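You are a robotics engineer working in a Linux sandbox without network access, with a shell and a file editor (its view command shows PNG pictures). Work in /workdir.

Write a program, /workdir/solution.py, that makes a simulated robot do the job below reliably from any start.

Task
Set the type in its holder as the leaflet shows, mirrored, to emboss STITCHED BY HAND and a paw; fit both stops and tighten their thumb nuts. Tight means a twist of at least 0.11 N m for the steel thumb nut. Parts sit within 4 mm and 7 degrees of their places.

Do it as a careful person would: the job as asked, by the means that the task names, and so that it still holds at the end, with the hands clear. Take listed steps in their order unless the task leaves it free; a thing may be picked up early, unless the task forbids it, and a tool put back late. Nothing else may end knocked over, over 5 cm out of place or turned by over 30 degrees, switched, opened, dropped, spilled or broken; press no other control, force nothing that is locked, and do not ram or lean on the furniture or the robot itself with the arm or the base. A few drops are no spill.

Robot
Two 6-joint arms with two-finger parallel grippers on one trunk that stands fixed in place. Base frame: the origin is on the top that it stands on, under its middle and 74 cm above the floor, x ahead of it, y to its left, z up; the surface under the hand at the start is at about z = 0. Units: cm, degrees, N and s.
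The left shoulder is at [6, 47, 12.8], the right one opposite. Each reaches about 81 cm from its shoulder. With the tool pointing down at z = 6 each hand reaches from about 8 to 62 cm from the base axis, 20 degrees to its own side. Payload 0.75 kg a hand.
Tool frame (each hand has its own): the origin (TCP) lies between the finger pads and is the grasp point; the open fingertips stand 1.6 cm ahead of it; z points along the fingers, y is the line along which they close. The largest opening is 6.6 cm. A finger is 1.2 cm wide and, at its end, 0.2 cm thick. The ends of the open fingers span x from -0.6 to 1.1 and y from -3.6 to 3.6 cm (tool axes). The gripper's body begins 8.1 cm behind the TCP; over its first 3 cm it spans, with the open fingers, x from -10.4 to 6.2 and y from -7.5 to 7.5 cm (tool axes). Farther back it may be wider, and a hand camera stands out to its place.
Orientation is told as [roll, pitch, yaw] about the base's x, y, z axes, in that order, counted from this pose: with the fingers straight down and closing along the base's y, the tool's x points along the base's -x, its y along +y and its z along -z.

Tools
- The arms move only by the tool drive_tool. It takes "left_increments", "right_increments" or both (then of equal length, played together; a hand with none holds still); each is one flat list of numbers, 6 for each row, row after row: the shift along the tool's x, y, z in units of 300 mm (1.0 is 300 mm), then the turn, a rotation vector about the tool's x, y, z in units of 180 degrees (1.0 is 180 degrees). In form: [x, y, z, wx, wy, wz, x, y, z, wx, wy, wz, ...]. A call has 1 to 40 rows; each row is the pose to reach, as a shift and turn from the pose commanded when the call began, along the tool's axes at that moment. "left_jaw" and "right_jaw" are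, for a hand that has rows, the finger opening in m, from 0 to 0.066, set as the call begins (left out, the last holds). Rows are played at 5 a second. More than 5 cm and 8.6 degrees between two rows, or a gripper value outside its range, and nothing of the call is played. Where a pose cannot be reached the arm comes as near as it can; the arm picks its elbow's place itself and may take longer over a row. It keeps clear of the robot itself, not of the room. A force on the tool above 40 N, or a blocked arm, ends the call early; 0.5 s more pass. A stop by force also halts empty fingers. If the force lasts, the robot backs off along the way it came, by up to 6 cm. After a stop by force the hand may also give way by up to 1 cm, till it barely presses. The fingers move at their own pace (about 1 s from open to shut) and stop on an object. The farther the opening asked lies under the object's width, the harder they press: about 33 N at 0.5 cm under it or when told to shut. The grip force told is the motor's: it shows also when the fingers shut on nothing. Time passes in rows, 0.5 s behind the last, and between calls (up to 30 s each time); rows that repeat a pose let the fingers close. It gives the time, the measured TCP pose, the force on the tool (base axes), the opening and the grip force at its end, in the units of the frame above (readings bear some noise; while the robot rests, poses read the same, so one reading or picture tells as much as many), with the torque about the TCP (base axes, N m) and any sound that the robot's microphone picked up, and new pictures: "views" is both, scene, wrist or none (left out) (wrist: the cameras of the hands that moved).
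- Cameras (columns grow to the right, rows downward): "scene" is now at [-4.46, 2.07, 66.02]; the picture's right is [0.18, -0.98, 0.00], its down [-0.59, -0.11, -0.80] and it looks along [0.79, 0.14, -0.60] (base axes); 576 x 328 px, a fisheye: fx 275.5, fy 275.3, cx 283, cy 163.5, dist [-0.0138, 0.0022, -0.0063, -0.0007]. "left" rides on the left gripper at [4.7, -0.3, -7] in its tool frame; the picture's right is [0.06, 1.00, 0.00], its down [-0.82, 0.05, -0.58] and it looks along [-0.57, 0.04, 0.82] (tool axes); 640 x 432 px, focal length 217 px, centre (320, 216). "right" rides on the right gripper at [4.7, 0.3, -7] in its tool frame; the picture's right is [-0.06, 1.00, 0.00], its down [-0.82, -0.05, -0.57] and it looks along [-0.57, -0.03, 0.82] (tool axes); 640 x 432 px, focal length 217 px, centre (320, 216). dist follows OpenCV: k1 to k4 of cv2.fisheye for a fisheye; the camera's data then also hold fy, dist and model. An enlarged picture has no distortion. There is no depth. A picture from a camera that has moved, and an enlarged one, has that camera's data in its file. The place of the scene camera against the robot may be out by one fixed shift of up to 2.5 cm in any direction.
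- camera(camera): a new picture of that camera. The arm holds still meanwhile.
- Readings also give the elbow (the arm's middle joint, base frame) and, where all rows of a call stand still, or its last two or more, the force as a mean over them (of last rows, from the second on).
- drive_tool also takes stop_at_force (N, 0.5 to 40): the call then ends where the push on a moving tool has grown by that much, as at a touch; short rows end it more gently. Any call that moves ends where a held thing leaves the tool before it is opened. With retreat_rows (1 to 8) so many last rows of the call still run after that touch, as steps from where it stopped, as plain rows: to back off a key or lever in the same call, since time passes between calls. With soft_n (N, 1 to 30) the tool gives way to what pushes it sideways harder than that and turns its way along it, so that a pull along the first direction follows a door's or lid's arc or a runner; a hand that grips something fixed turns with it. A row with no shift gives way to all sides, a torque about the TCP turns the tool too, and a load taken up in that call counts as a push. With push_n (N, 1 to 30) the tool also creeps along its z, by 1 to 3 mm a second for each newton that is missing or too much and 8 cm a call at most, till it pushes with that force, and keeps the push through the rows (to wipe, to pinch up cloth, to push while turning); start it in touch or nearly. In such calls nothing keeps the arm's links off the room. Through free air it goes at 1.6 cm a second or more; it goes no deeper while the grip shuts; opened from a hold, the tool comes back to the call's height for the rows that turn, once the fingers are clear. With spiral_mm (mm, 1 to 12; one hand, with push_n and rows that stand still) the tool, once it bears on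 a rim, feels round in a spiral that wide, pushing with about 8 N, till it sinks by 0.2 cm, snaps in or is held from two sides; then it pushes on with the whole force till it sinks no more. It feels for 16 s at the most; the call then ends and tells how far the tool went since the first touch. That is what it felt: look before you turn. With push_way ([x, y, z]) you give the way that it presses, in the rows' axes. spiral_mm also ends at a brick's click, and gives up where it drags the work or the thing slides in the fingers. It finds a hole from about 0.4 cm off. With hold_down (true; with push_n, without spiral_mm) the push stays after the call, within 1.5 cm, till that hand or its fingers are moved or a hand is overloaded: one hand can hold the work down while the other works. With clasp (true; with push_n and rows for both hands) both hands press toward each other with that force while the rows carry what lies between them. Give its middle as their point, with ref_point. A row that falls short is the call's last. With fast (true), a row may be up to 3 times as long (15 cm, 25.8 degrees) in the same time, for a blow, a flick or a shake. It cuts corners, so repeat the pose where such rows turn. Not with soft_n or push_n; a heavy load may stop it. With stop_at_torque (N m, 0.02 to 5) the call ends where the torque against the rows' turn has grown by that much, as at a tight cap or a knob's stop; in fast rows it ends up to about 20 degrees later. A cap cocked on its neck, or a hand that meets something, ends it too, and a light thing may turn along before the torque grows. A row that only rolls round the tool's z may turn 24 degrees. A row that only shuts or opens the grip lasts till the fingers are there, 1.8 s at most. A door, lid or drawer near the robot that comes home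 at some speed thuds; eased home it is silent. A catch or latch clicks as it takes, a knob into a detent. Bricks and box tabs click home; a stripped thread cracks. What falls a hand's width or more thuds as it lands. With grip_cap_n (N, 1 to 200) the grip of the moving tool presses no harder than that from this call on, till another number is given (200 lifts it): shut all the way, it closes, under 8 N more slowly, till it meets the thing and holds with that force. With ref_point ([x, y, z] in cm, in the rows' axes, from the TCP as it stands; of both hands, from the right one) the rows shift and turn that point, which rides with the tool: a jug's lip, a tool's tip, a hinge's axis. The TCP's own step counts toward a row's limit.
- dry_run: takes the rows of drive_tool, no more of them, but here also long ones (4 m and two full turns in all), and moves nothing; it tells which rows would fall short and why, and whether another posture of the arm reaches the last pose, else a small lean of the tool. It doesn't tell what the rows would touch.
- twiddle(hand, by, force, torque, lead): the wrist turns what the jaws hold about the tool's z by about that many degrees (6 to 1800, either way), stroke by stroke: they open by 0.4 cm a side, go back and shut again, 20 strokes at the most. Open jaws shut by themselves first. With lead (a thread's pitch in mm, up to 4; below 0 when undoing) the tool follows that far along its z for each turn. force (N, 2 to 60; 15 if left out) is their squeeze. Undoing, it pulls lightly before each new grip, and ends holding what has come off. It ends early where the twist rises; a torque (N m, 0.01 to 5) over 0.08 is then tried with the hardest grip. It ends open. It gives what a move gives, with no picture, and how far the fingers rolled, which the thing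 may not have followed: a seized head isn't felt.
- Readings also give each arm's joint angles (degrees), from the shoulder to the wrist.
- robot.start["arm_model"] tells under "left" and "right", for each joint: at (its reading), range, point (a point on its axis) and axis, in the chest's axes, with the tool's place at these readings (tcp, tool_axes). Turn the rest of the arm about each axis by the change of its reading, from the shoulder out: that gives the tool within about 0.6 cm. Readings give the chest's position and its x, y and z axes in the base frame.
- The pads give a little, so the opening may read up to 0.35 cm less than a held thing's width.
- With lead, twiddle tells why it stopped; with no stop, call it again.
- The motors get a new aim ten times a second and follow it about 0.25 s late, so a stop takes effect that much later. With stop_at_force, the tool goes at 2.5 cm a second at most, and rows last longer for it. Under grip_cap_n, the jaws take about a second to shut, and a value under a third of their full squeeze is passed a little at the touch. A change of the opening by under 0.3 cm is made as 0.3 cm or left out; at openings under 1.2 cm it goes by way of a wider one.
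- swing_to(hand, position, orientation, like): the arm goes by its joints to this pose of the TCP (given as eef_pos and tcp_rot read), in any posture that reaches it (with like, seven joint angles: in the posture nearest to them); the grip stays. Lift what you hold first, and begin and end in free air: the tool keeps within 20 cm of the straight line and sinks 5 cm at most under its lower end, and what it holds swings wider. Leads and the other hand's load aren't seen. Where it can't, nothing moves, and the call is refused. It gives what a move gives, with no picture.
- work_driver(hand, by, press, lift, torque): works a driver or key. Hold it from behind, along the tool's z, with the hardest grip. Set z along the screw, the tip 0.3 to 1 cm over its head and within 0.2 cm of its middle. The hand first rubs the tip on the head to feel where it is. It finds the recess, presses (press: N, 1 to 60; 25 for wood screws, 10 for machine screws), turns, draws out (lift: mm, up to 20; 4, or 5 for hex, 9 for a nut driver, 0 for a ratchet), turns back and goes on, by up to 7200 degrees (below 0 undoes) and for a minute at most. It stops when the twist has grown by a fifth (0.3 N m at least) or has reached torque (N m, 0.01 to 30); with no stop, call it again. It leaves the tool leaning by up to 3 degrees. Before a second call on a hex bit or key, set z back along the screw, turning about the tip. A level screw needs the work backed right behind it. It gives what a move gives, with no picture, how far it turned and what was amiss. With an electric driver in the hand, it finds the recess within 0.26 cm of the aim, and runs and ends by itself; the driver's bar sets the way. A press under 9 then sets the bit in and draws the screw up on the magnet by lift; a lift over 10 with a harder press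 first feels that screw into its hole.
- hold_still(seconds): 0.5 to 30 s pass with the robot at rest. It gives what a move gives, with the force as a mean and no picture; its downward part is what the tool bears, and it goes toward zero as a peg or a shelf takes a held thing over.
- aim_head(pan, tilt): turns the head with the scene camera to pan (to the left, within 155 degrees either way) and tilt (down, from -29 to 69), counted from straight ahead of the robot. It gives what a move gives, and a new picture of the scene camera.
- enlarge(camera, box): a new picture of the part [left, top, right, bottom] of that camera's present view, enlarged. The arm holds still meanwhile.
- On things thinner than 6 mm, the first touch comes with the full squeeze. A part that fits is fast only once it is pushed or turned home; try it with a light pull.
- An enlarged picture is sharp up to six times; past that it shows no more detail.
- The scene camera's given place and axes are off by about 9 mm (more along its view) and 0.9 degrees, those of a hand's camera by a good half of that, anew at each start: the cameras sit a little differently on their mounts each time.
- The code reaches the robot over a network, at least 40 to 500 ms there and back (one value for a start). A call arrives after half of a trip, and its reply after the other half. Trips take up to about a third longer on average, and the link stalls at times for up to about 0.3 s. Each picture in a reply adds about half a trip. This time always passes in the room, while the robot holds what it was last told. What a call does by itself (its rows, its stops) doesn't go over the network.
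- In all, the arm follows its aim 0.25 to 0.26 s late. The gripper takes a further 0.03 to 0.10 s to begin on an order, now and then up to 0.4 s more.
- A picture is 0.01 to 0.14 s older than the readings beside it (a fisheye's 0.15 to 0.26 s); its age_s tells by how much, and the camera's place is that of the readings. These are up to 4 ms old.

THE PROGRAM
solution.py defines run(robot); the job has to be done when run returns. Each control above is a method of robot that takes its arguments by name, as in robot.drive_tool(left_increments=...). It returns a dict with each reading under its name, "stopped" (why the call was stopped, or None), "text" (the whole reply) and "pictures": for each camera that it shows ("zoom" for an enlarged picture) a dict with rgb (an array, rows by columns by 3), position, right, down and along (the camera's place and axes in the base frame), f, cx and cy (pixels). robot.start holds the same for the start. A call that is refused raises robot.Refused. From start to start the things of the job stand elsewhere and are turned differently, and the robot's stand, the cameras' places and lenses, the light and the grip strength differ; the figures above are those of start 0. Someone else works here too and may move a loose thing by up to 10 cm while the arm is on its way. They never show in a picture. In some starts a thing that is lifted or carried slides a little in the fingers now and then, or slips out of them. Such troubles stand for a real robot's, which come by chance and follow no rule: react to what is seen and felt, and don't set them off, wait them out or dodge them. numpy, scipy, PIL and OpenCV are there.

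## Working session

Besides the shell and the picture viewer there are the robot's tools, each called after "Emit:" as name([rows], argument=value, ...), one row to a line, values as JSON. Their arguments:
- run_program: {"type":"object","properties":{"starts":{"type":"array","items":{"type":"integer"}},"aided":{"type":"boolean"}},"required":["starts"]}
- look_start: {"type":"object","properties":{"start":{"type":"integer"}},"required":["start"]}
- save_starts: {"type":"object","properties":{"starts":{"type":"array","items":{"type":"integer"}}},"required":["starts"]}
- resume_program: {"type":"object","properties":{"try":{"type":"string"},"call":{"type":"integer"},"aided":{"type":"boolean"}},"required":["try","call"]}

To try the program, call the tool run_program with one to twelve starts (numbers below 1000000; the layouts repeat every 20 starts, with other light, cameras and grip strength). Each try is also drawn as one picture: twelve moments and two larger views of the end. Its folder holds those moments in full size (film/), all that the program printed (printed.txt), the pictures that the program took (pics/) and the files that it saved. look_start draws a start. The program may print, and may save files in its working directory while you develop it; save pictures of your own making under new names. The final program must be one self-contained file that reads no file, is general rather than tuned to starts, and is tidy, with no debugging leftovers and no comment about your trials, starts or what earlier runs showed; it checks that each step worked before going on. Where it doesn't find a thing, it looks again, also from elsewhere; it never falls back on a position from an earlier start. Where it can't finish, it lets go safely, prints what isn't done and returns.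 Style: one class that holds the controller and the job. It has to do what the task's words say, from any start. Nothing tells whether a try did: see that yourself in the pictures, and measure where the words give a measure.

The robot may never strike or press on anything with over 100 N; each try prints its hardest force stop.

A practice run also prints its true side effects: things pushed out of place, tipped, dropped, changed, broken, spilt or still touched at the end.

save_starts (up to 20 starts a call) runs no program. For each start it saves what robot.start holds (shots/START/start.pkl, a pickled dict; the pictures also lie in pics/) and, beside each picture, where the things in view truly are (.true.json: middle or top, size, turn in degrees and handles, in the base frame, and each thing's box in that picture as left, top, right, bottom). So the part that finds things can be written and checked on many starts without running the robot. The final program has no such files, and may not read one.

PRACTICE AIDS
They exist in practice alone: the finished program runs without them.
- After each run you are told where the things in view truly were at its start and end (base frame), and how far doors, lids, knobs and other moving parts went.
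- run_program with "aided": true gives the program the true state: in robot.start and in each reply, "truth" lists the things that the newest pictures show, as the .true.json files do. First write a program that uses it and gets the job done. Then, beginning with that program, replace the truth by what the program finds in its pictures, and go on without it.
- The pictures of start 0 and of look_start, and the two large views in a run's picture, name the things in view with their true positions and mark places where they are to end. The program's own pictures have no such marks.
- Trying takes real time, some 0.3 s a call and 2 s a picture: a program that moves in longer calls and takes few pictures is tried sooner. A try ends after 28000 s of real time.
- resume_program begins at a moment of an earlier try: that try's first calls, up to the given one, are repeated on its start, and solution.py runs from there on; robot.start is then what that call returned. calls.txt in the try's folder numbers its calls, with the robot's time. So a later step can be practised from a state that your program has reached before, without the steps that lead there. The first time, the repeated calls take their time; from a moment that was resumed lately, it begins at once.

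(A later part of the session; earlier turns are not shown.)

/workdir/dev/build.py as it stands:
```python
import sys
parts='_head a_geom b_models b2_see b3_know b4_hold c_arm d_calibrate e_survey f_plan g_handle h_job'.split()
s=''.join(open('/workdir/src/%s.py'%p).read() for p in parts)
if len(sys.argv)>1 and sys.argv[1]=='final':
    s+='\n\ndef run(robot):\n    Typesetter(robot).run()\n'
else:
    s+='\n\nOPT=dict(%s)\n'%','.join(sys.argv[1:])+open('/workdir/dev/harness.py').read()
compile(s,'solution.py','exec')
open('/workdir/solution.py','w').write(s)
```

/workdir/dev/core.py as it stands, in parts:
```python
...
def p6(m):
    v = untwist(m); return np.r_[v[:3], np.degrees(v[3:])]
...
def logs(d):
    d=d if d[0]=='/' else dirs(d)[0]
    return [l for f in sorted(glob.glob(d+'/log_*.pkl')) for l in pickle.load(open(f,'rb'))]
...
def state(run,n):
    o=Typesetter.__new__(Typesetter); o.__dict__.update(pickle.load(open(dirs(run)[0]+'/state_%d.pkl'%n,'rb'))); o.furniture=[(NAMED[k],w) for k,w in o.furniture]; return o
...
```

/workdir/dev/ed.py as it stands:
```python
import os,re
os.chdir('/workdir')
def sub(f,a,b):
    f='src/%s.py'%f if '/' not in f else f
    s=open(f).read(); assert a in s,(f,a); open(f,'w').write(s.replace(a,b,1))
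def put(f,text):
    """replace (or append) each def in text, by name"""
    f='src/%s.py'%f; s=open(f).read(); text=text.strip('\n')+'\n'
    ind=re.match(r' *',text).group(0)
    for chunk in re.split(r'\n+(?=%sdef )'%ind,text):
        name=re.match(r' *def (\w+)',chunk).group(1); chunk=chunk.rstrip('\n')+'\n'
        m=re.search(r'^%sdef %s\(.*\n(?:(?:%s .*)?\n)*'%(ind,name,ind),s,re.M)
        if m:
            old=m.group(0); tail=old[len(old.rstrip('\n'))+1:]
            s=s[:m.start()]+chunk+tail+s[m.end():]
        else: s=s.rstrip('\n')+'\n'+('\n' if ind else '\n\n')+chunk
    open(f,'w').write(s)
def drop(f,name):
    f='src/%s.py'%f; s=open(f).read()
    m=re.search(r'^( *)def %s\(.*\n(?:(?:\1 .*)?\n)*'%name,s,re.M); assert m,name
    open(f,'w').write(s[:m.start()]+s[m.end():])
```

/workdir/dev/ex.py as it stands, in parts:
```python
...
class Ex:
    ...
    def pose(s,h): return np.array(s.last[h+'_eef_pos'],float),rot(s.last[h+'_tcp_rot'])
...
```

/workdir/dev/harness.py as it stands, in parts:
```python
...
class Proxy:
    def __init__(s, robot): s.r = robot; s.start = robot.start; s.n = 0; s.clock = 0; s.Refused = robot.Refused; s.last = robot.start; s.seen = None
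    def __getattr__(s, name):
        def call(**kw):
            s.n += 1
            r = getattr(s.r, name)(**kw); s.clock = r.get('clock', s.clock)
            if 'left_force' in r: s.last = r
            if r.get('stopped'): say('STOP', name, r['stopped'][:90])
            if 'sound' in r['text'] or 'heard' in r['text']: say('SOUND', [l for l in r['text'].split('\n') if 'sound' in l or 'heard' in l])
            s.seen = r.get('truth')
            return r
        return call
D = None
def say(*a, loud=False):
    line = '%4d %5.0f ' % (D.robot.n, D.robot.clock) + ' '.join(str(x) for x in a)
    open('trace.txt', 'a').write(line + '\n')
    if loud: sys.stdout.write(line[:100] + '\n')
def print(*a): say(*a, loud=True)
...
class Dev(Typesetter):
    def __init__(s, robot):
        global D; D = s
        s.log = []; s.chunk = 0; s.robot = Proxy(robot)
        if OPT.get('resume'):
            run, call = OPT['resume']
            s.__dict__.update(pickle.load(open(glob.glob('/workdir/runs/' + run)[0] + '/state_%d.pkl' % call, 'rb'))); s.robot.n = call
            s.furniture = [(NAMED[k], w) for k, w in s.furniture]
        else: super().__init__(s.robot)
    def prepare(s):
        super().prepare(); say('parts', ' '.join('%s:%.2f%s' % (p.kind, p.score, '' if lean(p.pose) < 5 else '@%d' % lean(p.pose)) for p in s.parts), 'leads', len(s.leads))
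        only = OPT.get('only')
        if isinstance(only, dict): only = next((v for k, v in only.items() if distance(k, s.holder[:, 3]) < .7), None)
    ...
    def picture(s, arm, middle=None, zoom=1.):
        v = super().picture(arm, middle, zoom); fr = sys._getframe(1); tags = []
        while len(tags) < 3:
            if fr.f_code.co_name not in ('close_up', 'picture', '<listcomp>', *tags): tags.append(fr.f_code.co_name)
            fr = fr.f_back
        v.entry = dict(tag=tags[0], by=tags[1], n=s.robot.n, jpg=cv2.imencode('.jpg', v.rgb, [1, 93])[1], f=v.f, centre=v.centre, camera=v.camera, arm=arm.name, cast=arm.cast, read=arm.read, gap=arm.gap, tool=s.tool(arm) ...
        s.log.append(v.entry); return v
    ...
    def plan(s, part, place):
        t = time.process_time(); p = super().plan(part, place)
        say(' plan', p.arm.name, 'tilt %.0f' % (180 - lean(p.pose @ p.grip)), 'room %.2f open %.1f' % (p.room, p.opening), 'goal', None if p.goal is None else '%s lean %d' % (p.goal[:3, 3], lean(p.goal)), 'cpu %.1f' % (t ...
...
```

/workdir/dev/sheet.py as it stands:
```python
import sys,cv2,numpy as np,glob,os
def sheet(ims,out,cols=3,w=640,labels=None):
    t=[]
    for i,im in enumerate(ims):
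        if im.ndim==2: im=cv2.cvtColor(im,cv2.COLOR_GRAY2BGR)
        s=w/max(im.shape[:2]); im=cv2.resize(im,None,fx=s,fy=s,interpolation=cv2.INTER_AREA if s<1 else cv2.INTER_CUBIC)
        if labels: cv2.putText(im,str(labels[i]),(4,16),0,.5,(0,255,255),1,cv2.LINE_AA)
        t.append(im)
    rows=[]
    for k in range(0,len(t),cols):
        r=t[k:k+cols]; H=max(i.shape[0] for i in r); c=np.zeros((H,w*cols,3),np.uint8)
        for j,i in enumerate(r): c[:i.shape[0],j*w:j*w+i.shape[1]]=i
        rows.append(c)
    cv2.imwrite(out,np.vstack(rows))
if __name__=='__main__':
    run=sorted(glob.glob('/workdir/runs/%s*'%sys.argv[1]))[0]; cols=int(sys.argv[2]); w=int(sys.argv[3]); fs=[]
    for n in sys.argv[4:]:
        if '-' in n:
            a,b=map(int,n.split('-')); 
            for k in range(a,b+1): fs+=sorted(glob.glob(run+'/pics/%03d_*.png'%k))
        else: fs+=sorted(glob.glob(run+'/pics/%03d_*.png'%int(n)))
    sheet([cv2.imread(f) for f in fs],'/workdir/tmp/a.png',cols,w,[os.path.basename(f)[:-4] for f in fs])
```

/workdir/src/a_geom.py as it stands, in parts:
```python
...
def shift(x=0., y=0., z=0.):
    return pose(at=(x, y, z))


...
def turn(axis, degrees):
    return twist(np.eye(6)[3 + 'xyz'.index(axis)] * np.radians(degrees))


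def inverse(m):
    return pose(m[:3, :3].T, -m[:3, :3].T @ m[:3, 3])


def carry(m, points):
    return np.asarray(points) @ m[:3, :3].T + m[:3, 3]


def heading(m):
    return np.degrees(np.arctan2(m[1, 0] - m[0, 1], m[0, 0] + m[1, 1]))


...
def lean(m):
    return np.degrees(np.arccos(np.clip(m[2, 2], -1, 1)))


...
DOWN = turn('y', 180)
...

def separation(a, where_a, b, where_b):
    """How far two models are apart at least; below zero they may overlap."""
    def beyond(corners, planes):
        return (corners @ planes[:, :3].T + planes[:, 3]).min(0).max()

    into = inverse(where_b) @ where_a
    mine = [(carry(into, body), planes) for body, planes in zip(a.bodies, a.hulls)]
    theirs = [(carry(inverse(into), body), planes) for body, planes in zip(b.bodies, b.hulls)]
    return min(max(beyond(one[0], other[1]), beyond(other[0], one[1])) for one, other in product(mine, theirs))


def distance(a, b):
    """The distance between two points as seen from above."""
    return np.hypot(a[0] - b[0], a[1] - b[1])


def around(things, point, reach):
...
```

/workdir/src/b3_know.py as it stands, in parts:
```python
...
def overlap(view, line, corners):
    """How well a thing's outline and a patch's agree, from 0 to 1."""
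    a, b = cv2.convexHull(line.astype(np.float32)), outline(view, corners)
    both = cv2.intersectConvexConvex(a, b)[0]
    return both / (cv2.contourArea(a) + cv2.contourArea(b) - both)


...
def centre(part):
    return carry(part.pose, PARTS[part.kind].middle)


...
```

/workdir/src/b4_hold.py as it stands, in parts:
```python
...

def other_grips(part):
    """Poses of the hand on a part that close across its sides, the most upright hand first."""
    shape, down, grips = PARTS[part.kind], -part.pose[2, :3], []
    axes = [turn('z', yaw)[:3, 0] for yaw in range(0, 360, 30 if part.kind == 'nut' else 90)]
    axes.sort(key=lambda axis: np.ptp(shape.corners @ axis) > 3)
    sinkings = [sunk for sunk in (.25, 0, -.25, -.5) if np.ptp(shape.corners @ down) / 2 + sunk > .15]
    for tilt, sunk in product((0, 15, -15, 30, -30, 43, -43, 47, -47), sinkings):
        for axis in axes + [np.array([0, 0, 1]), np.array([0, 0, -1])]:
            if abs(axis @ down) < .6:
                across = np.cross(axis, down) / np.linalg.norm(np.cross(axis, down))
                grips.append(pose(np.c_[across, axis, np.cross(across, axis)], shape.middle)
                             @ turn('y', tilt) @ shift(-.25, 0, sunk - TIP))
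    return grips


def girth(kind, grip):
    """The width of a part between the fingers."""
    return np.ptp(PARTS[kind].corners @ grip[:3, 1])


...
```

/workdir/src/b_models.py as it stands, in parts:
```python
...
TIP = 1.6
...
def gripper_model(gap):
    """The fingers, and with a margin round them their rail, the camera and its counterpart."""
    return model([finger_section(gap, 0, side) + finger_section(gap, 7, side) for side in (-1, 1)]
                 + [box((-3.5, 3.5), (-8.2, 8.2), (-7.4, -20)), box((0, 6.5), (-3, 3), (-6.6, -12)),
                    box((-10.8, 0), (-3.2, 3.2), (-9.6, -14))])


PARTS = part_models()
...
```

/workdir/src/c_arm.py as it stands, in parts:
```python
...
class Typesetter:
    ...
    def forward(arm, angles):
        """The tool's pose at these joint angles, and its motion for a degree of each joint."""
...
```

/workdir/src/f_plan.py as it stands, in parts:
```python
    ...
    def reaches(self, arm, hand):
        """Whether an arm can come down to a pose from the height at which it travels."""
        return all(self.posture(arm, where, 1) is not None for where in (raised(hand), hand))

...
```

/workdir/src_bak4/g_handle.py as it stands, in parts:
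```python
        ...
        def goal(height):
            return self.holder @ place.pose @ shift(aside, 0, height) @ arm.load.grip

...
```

View /workdir/tmp/a.png

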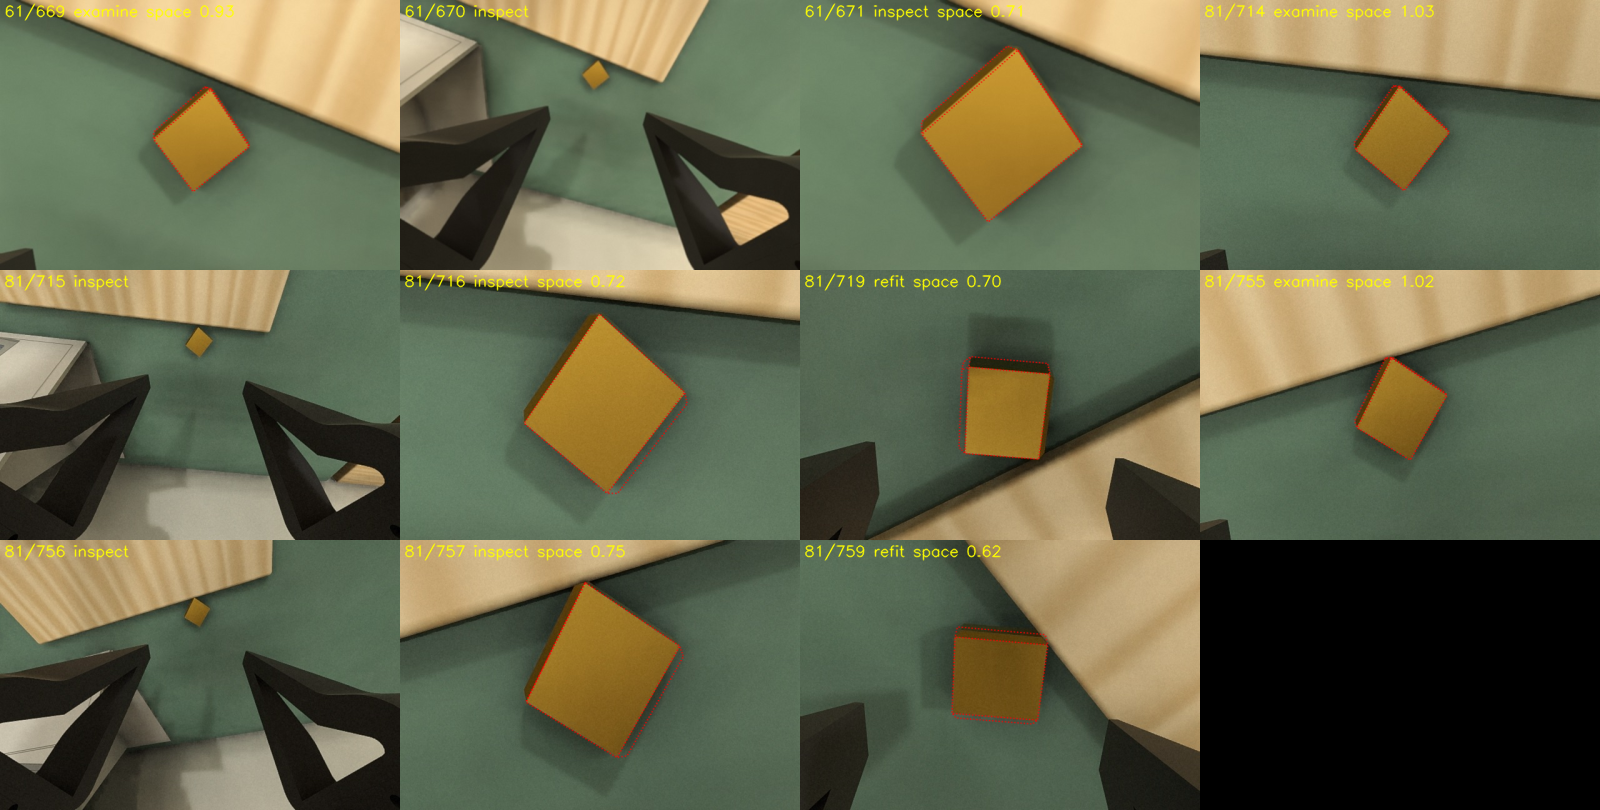

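```bash
cd /workdir/dev && cat > /tmp/e2.py <<'E'
from ed import *
put('b4_hold','''
def other_grips(part):
    """Poses of the hand on a part that close across its sides: upright, leaning, and at last off centre."""
    shape, down, grips = PARTS[part.kind], -part.pose[2, :3], []
    axes = [turn('z', yaw)[:3, 0] for yaw in range(0, 360, 30 if part.kind == 'nut' else 90)]
    axes.sort(key=lambda axis: np.ptp(shape.corners @ axis) > 3)
    axes = [axis for axis in [*axes, np.array([0, 0, 1]), np.array([0, 0, -1])] if abs(axis @ down) < .6]
    sinkings = [sunk for sunk in (.25, 0, -.25, -.5) if np.ptp(shape.corners @ down) / 2 + sunk > .15]
    stances = [(tilt, 0) for tilt in (0, 15, -15, 30, -30, 43, -43, 47, -47)]
    stances += [(0, .45), (0, -.45)] * (part.kind != 'nut')
    for (tilt, aside), sunk, axis in product(stances, sinkings, axes):
        across = np.cross(axis, down) / np.linalg.norm(np.cross(axis, down))
        grips.append(pose(np.c_[across, axis, np.cross(across, axis)], shape.middle)
                     @ turn('y', tilt) @ shift(aside - .25, 0, sunk - TIP))
    return grips
''')
sub('dev/harness.py','''        v.entry = dict(''','''        if hasattr(arm, 'nominal'):
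            late = s.robot.picture['position'] - (s.forward(arm, arm.read)[0] @ arm.nominal)[:3, 3]
            if abs(late).max() > .08: say('  late', tags[0], late, 'elbow %.0f' % arm.read[2])
        v.entry = dict(''')
sub('dev/harness.py','''            s.seen = r.get('truth')
''','''            s.seen = r.get('truth')
            if name in ('camera', 'enlarge'): s.picture = {k: v for k, v in next(iter(r['pictures'].values())).items() if k != 'rgb'}
''')
sub('dev/harness.py','''        else: super().__init__(s.robot)
''','''        else:
            super().__init__(s.robot)
            for arm in s.arms: arm.nominal = arm.mount.copy()
''')
E
PYTHONPATH=. python /tmp/e2.py; cd ..; cat > dev/t4.py <<'E'
from core import *
for run,n,m in (('021_start61',667,671),('021_start81',712,716),('021_start81',753,757)):
    o=state(run,n); l=[l for l in logs(run) if l['n']==m][0]
    part=[p for p in o.parts if p.kind=='space'][0]; part.pose=max(l['fits'],key=lambda f:f[3])[2]
    t=time.time()
    try:
        p=o.plan(part,o.places[10]); print(run,p.room,p.opening,180-lean(p.pose@p.grip),p.grip[:3,3],(p.pose@p.grip)[:3,3],p.goal[:3,3],time.time()-t)
    except RuntimeError as e: print(e,time.time()-t)
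E
python dev/t4.py
```

```text
the fingers cannot get at the space 8.927314043045044
021_start81 -0.051220464680222566 2.4 1.3006706186988026 [1.86 0.14 0.95] [47.77 35.91  2.38] [30.   33.32  1.2 ] 5.5351409912109375
021_start81 -0.07855659781353919 2.5 3.274956341333933 [ 1.85 -0.    0.7 ] [47.81 35.36  2.4 ] [30.59 34.34  1.2 ] 7.259722948074341
```

```bash
cd /workdir && cat > dev/t4.py <<'E'
from core import *
for run,n,m in (('021_start61',667,671),('021_start81',712,716)):
    o=state(run,n); l=[l for l in logs(run) if l['n']==m][0]
    part=[p for p in o.parts if p.kind=='space'][0]; part.pose=max(l['fits'],key=lambda f:f[3])[2]
    print(run,centre(part),[p6(w) for k,w in o.furniture], separation(PARTS['space'],part.pose,*o.furniture[1]))
    arm=o.arms[0]; rows=[]
    for g in other_grips(part):
        h=part.pose@g; w=girth('space',g); gm=gripper_model(round(w+.5,1))
        rows.append((round(180-lean(h)),(h[:3,3]+TIP*h[:3,2]-centre(part)).round(2),round(heading(h@DOWN)),o.reaches(arm,h),round(carry(h,gm.corners)[:,2].min(),2),[round(separation(gm,h,*f),2) for f in o.furniture[:2]]))
    for r in rows:
        if r[3] and min(r[4],*r[5])>-.12: print(r)
E
python dev/t4.py
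```

```text
021_start61 [47.83 35.75  0.33] [array([49.2,  2.9,  0. ,  0. ,  0. ,  0. ]), array([33.11, 29.77,  0.  ,  0.  ,  0.  , -0.15]), array([ 33.38, -24.29,   0.  ,   0.  ,   0.  ,   2.23])] -0.09350538596604707
021_start81 [48.   35.81  0.53] [array([49.4,  2.9,  0. ,  0. ,  0. ,  0. ]), array([33.11, 29.78,  0.  ,  0.  ,  0.  , -0.25]), array([ 33.39, -24.27,   0.  ,   0.  ,   0.  ,   2.14])] -0.011264468701531527
(3, array([0.13, 0.22, 0.25]), 56, True, np.float64(0.69), [np.float64(4.69), np.float64(-0.11)])
(3, array([-0.15, -0.2 ,  0.25]), -124, True, np.float64(0.69), [np.float64(4.27), np.float64(-0.11)])
(1, array([-0.21,  0.13,  0.25]), 147, True, np.float64(0.75), [np.float64(4.32), np.float64(-0.05)])
(1, array([ 0.21, -0.14,  0.25]), -33, True, np.float64(0.75), [np.float64(2.54), np.float64(-0.05)])
(3, array([-0.12, -0.16,  0.25]), 56, True, np.float64(0.69), [np.float64(4.31), np.float64(-0.11)])
(3, array([0.1 , 0.18, 0.25]), -124, True, np.float64(0.69), [np.float64(4.65), np.float64(-0.11)])
(1, array([ 0.16, -0.12,  0.25]), 147, True, np.float64(0.75), [np.float64(3.87), np.float64(-0.05)])
(1, array([-0.17,  0.11,  0.25]), -33, True, np.float64(0.75), [np.float64(2.79), np.float64(-0.05)])
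(3, array([0.37, 0.59, 0.25]), 56, True, np.float64(0.69), [np.float64(5.06), np.float64(-0.11)])
(3, array([-0.4 , -0.57,  0.25]), -124, True, np.float64(0.69), [np.float64(3.9), np.float64(-0.11)])
(1, array([-0.59,  0.38,  0.25]), 147, True, np.float64(0.75), [np.float64(4.77), np.float64(-0.05)])
(1, array([ 0.58, -0.39,  0.25]), -33, True, np.float64(0.75), [np.float64(2.3), np.float64(-0.05)])
```

```bash
cd /workdir/dev && cat > /tmp/e2.py <<'E'
from ed import *
put('a_geom','''
def separation(a, where_a, b, where_b):
    """How far two models are apart at least; below zero they overlap."""
    def beyond(corners, planes):
        return (corners @ planes[:, :3].T + planes[:, 3]).min(0).max()

    def gap(mine, my_planes, theirs, their_planes):
        moved = carry(into, mine)
        rough = max(beyond(moved, their_planes), beyond(carry(back, theirs), my_planes))
        if abs(rough) > .9 or rough > .4:
            return rough
        return ConvexHull((moved[:, None] - theirs).reshape(-1, 3), qhull_options='QJ').equations[:, 3].max()

    into, back = inverse(where_b) @ where_a, inverse(where_a) @ where_b
    return min(gap(*one, *other) for one, other in product(zip(a.bodies, a.hulls), zip(b.bodies, b.hulls)))
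'''.replace("if abs(rough) > .9 or rough > .4:","if not -.9 < rough < .4:"))
E
PYTHONPATH=. python /tmp/e2.py; cd ..; cat > dev/t4.py <<'E'
from core import *
for run,n,m in (('021_start61',667,671),('021_start81',712,716),('021_start81',753,757)):
    o=state(run,n); l=[l for l in logs(run) if l['n']==m][0]
    part=[p for p in o.parts if p.kind=='space'][0]; part.pose=max(l['fits'],key=lambda f:f[3])[2]
    t=time.time()
    try:
        p=o.plan(part,o.places[10]); print(run,p.room,p.opening,180-lean(p.pose@p.grip),p.grip[:3,3],(p.pose@p.grip)[:3,3],p.goal[:3,3],time.time()-t)
    except RuntimeError as e: print(e,time.time()-t)
E
python dev/t4.py; ls dev
```

```text
021_start61 0.20988533566366574 2.7 1.3332887530950757 [1.8  0.83 0.95] [48.39 35.33  2.18] [32.   33.32  1.2 ] 3.0283358097076416
021_start81 0.30639781166456687 3.0999999999999996 1.3006706186988026 [ 1.83 -0.31  0.95] [48.15 35.67  2.38] [30.   33.32  1.2 ] 14.01440978050232
021_start81 0.046831940854532655 2.4 15.000289401296016 [ 1.84 -0.34  0.95] [47.87 34.94  2.4 ] [30.   33.32  1.2 ] 7.245594263076782
__pycache__
ba_finger.py
ba_holder.py
band.py
band2.py
band3.py
band4.py
blk.py
build.py
c1.py
c2.py
c3.py
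core.py
e1.py
e2.py
e3.py
ed.py
ex.py
f1.py
f10.py
f2.py
f3.py
f4.py
f5.py
f6.py
f7.py
f8.py
f9.py
g1.py
g1r.py
g2.py
g3.py
g4.py
gly.py
gly2.py
h1.py
h2.py
h3.py
harness.py
kin.py
lay.py
n1.py
p1.py
pnp6.py
probe.py
s1.py
sh2.py
sheet.py
show.py
stopnut.py
stopnut2.py
t1.py
t2.py
t3.py
t4.py
tr.sh
vis.py
```

```bash
cd /workdir && python dev/build.py && rm -rf runs/020_start41/pics runs/0{16,17,18}_* && df -h . | tail -1
```

```text
/dev/vda        252G  3.0G   79G   4% /
```

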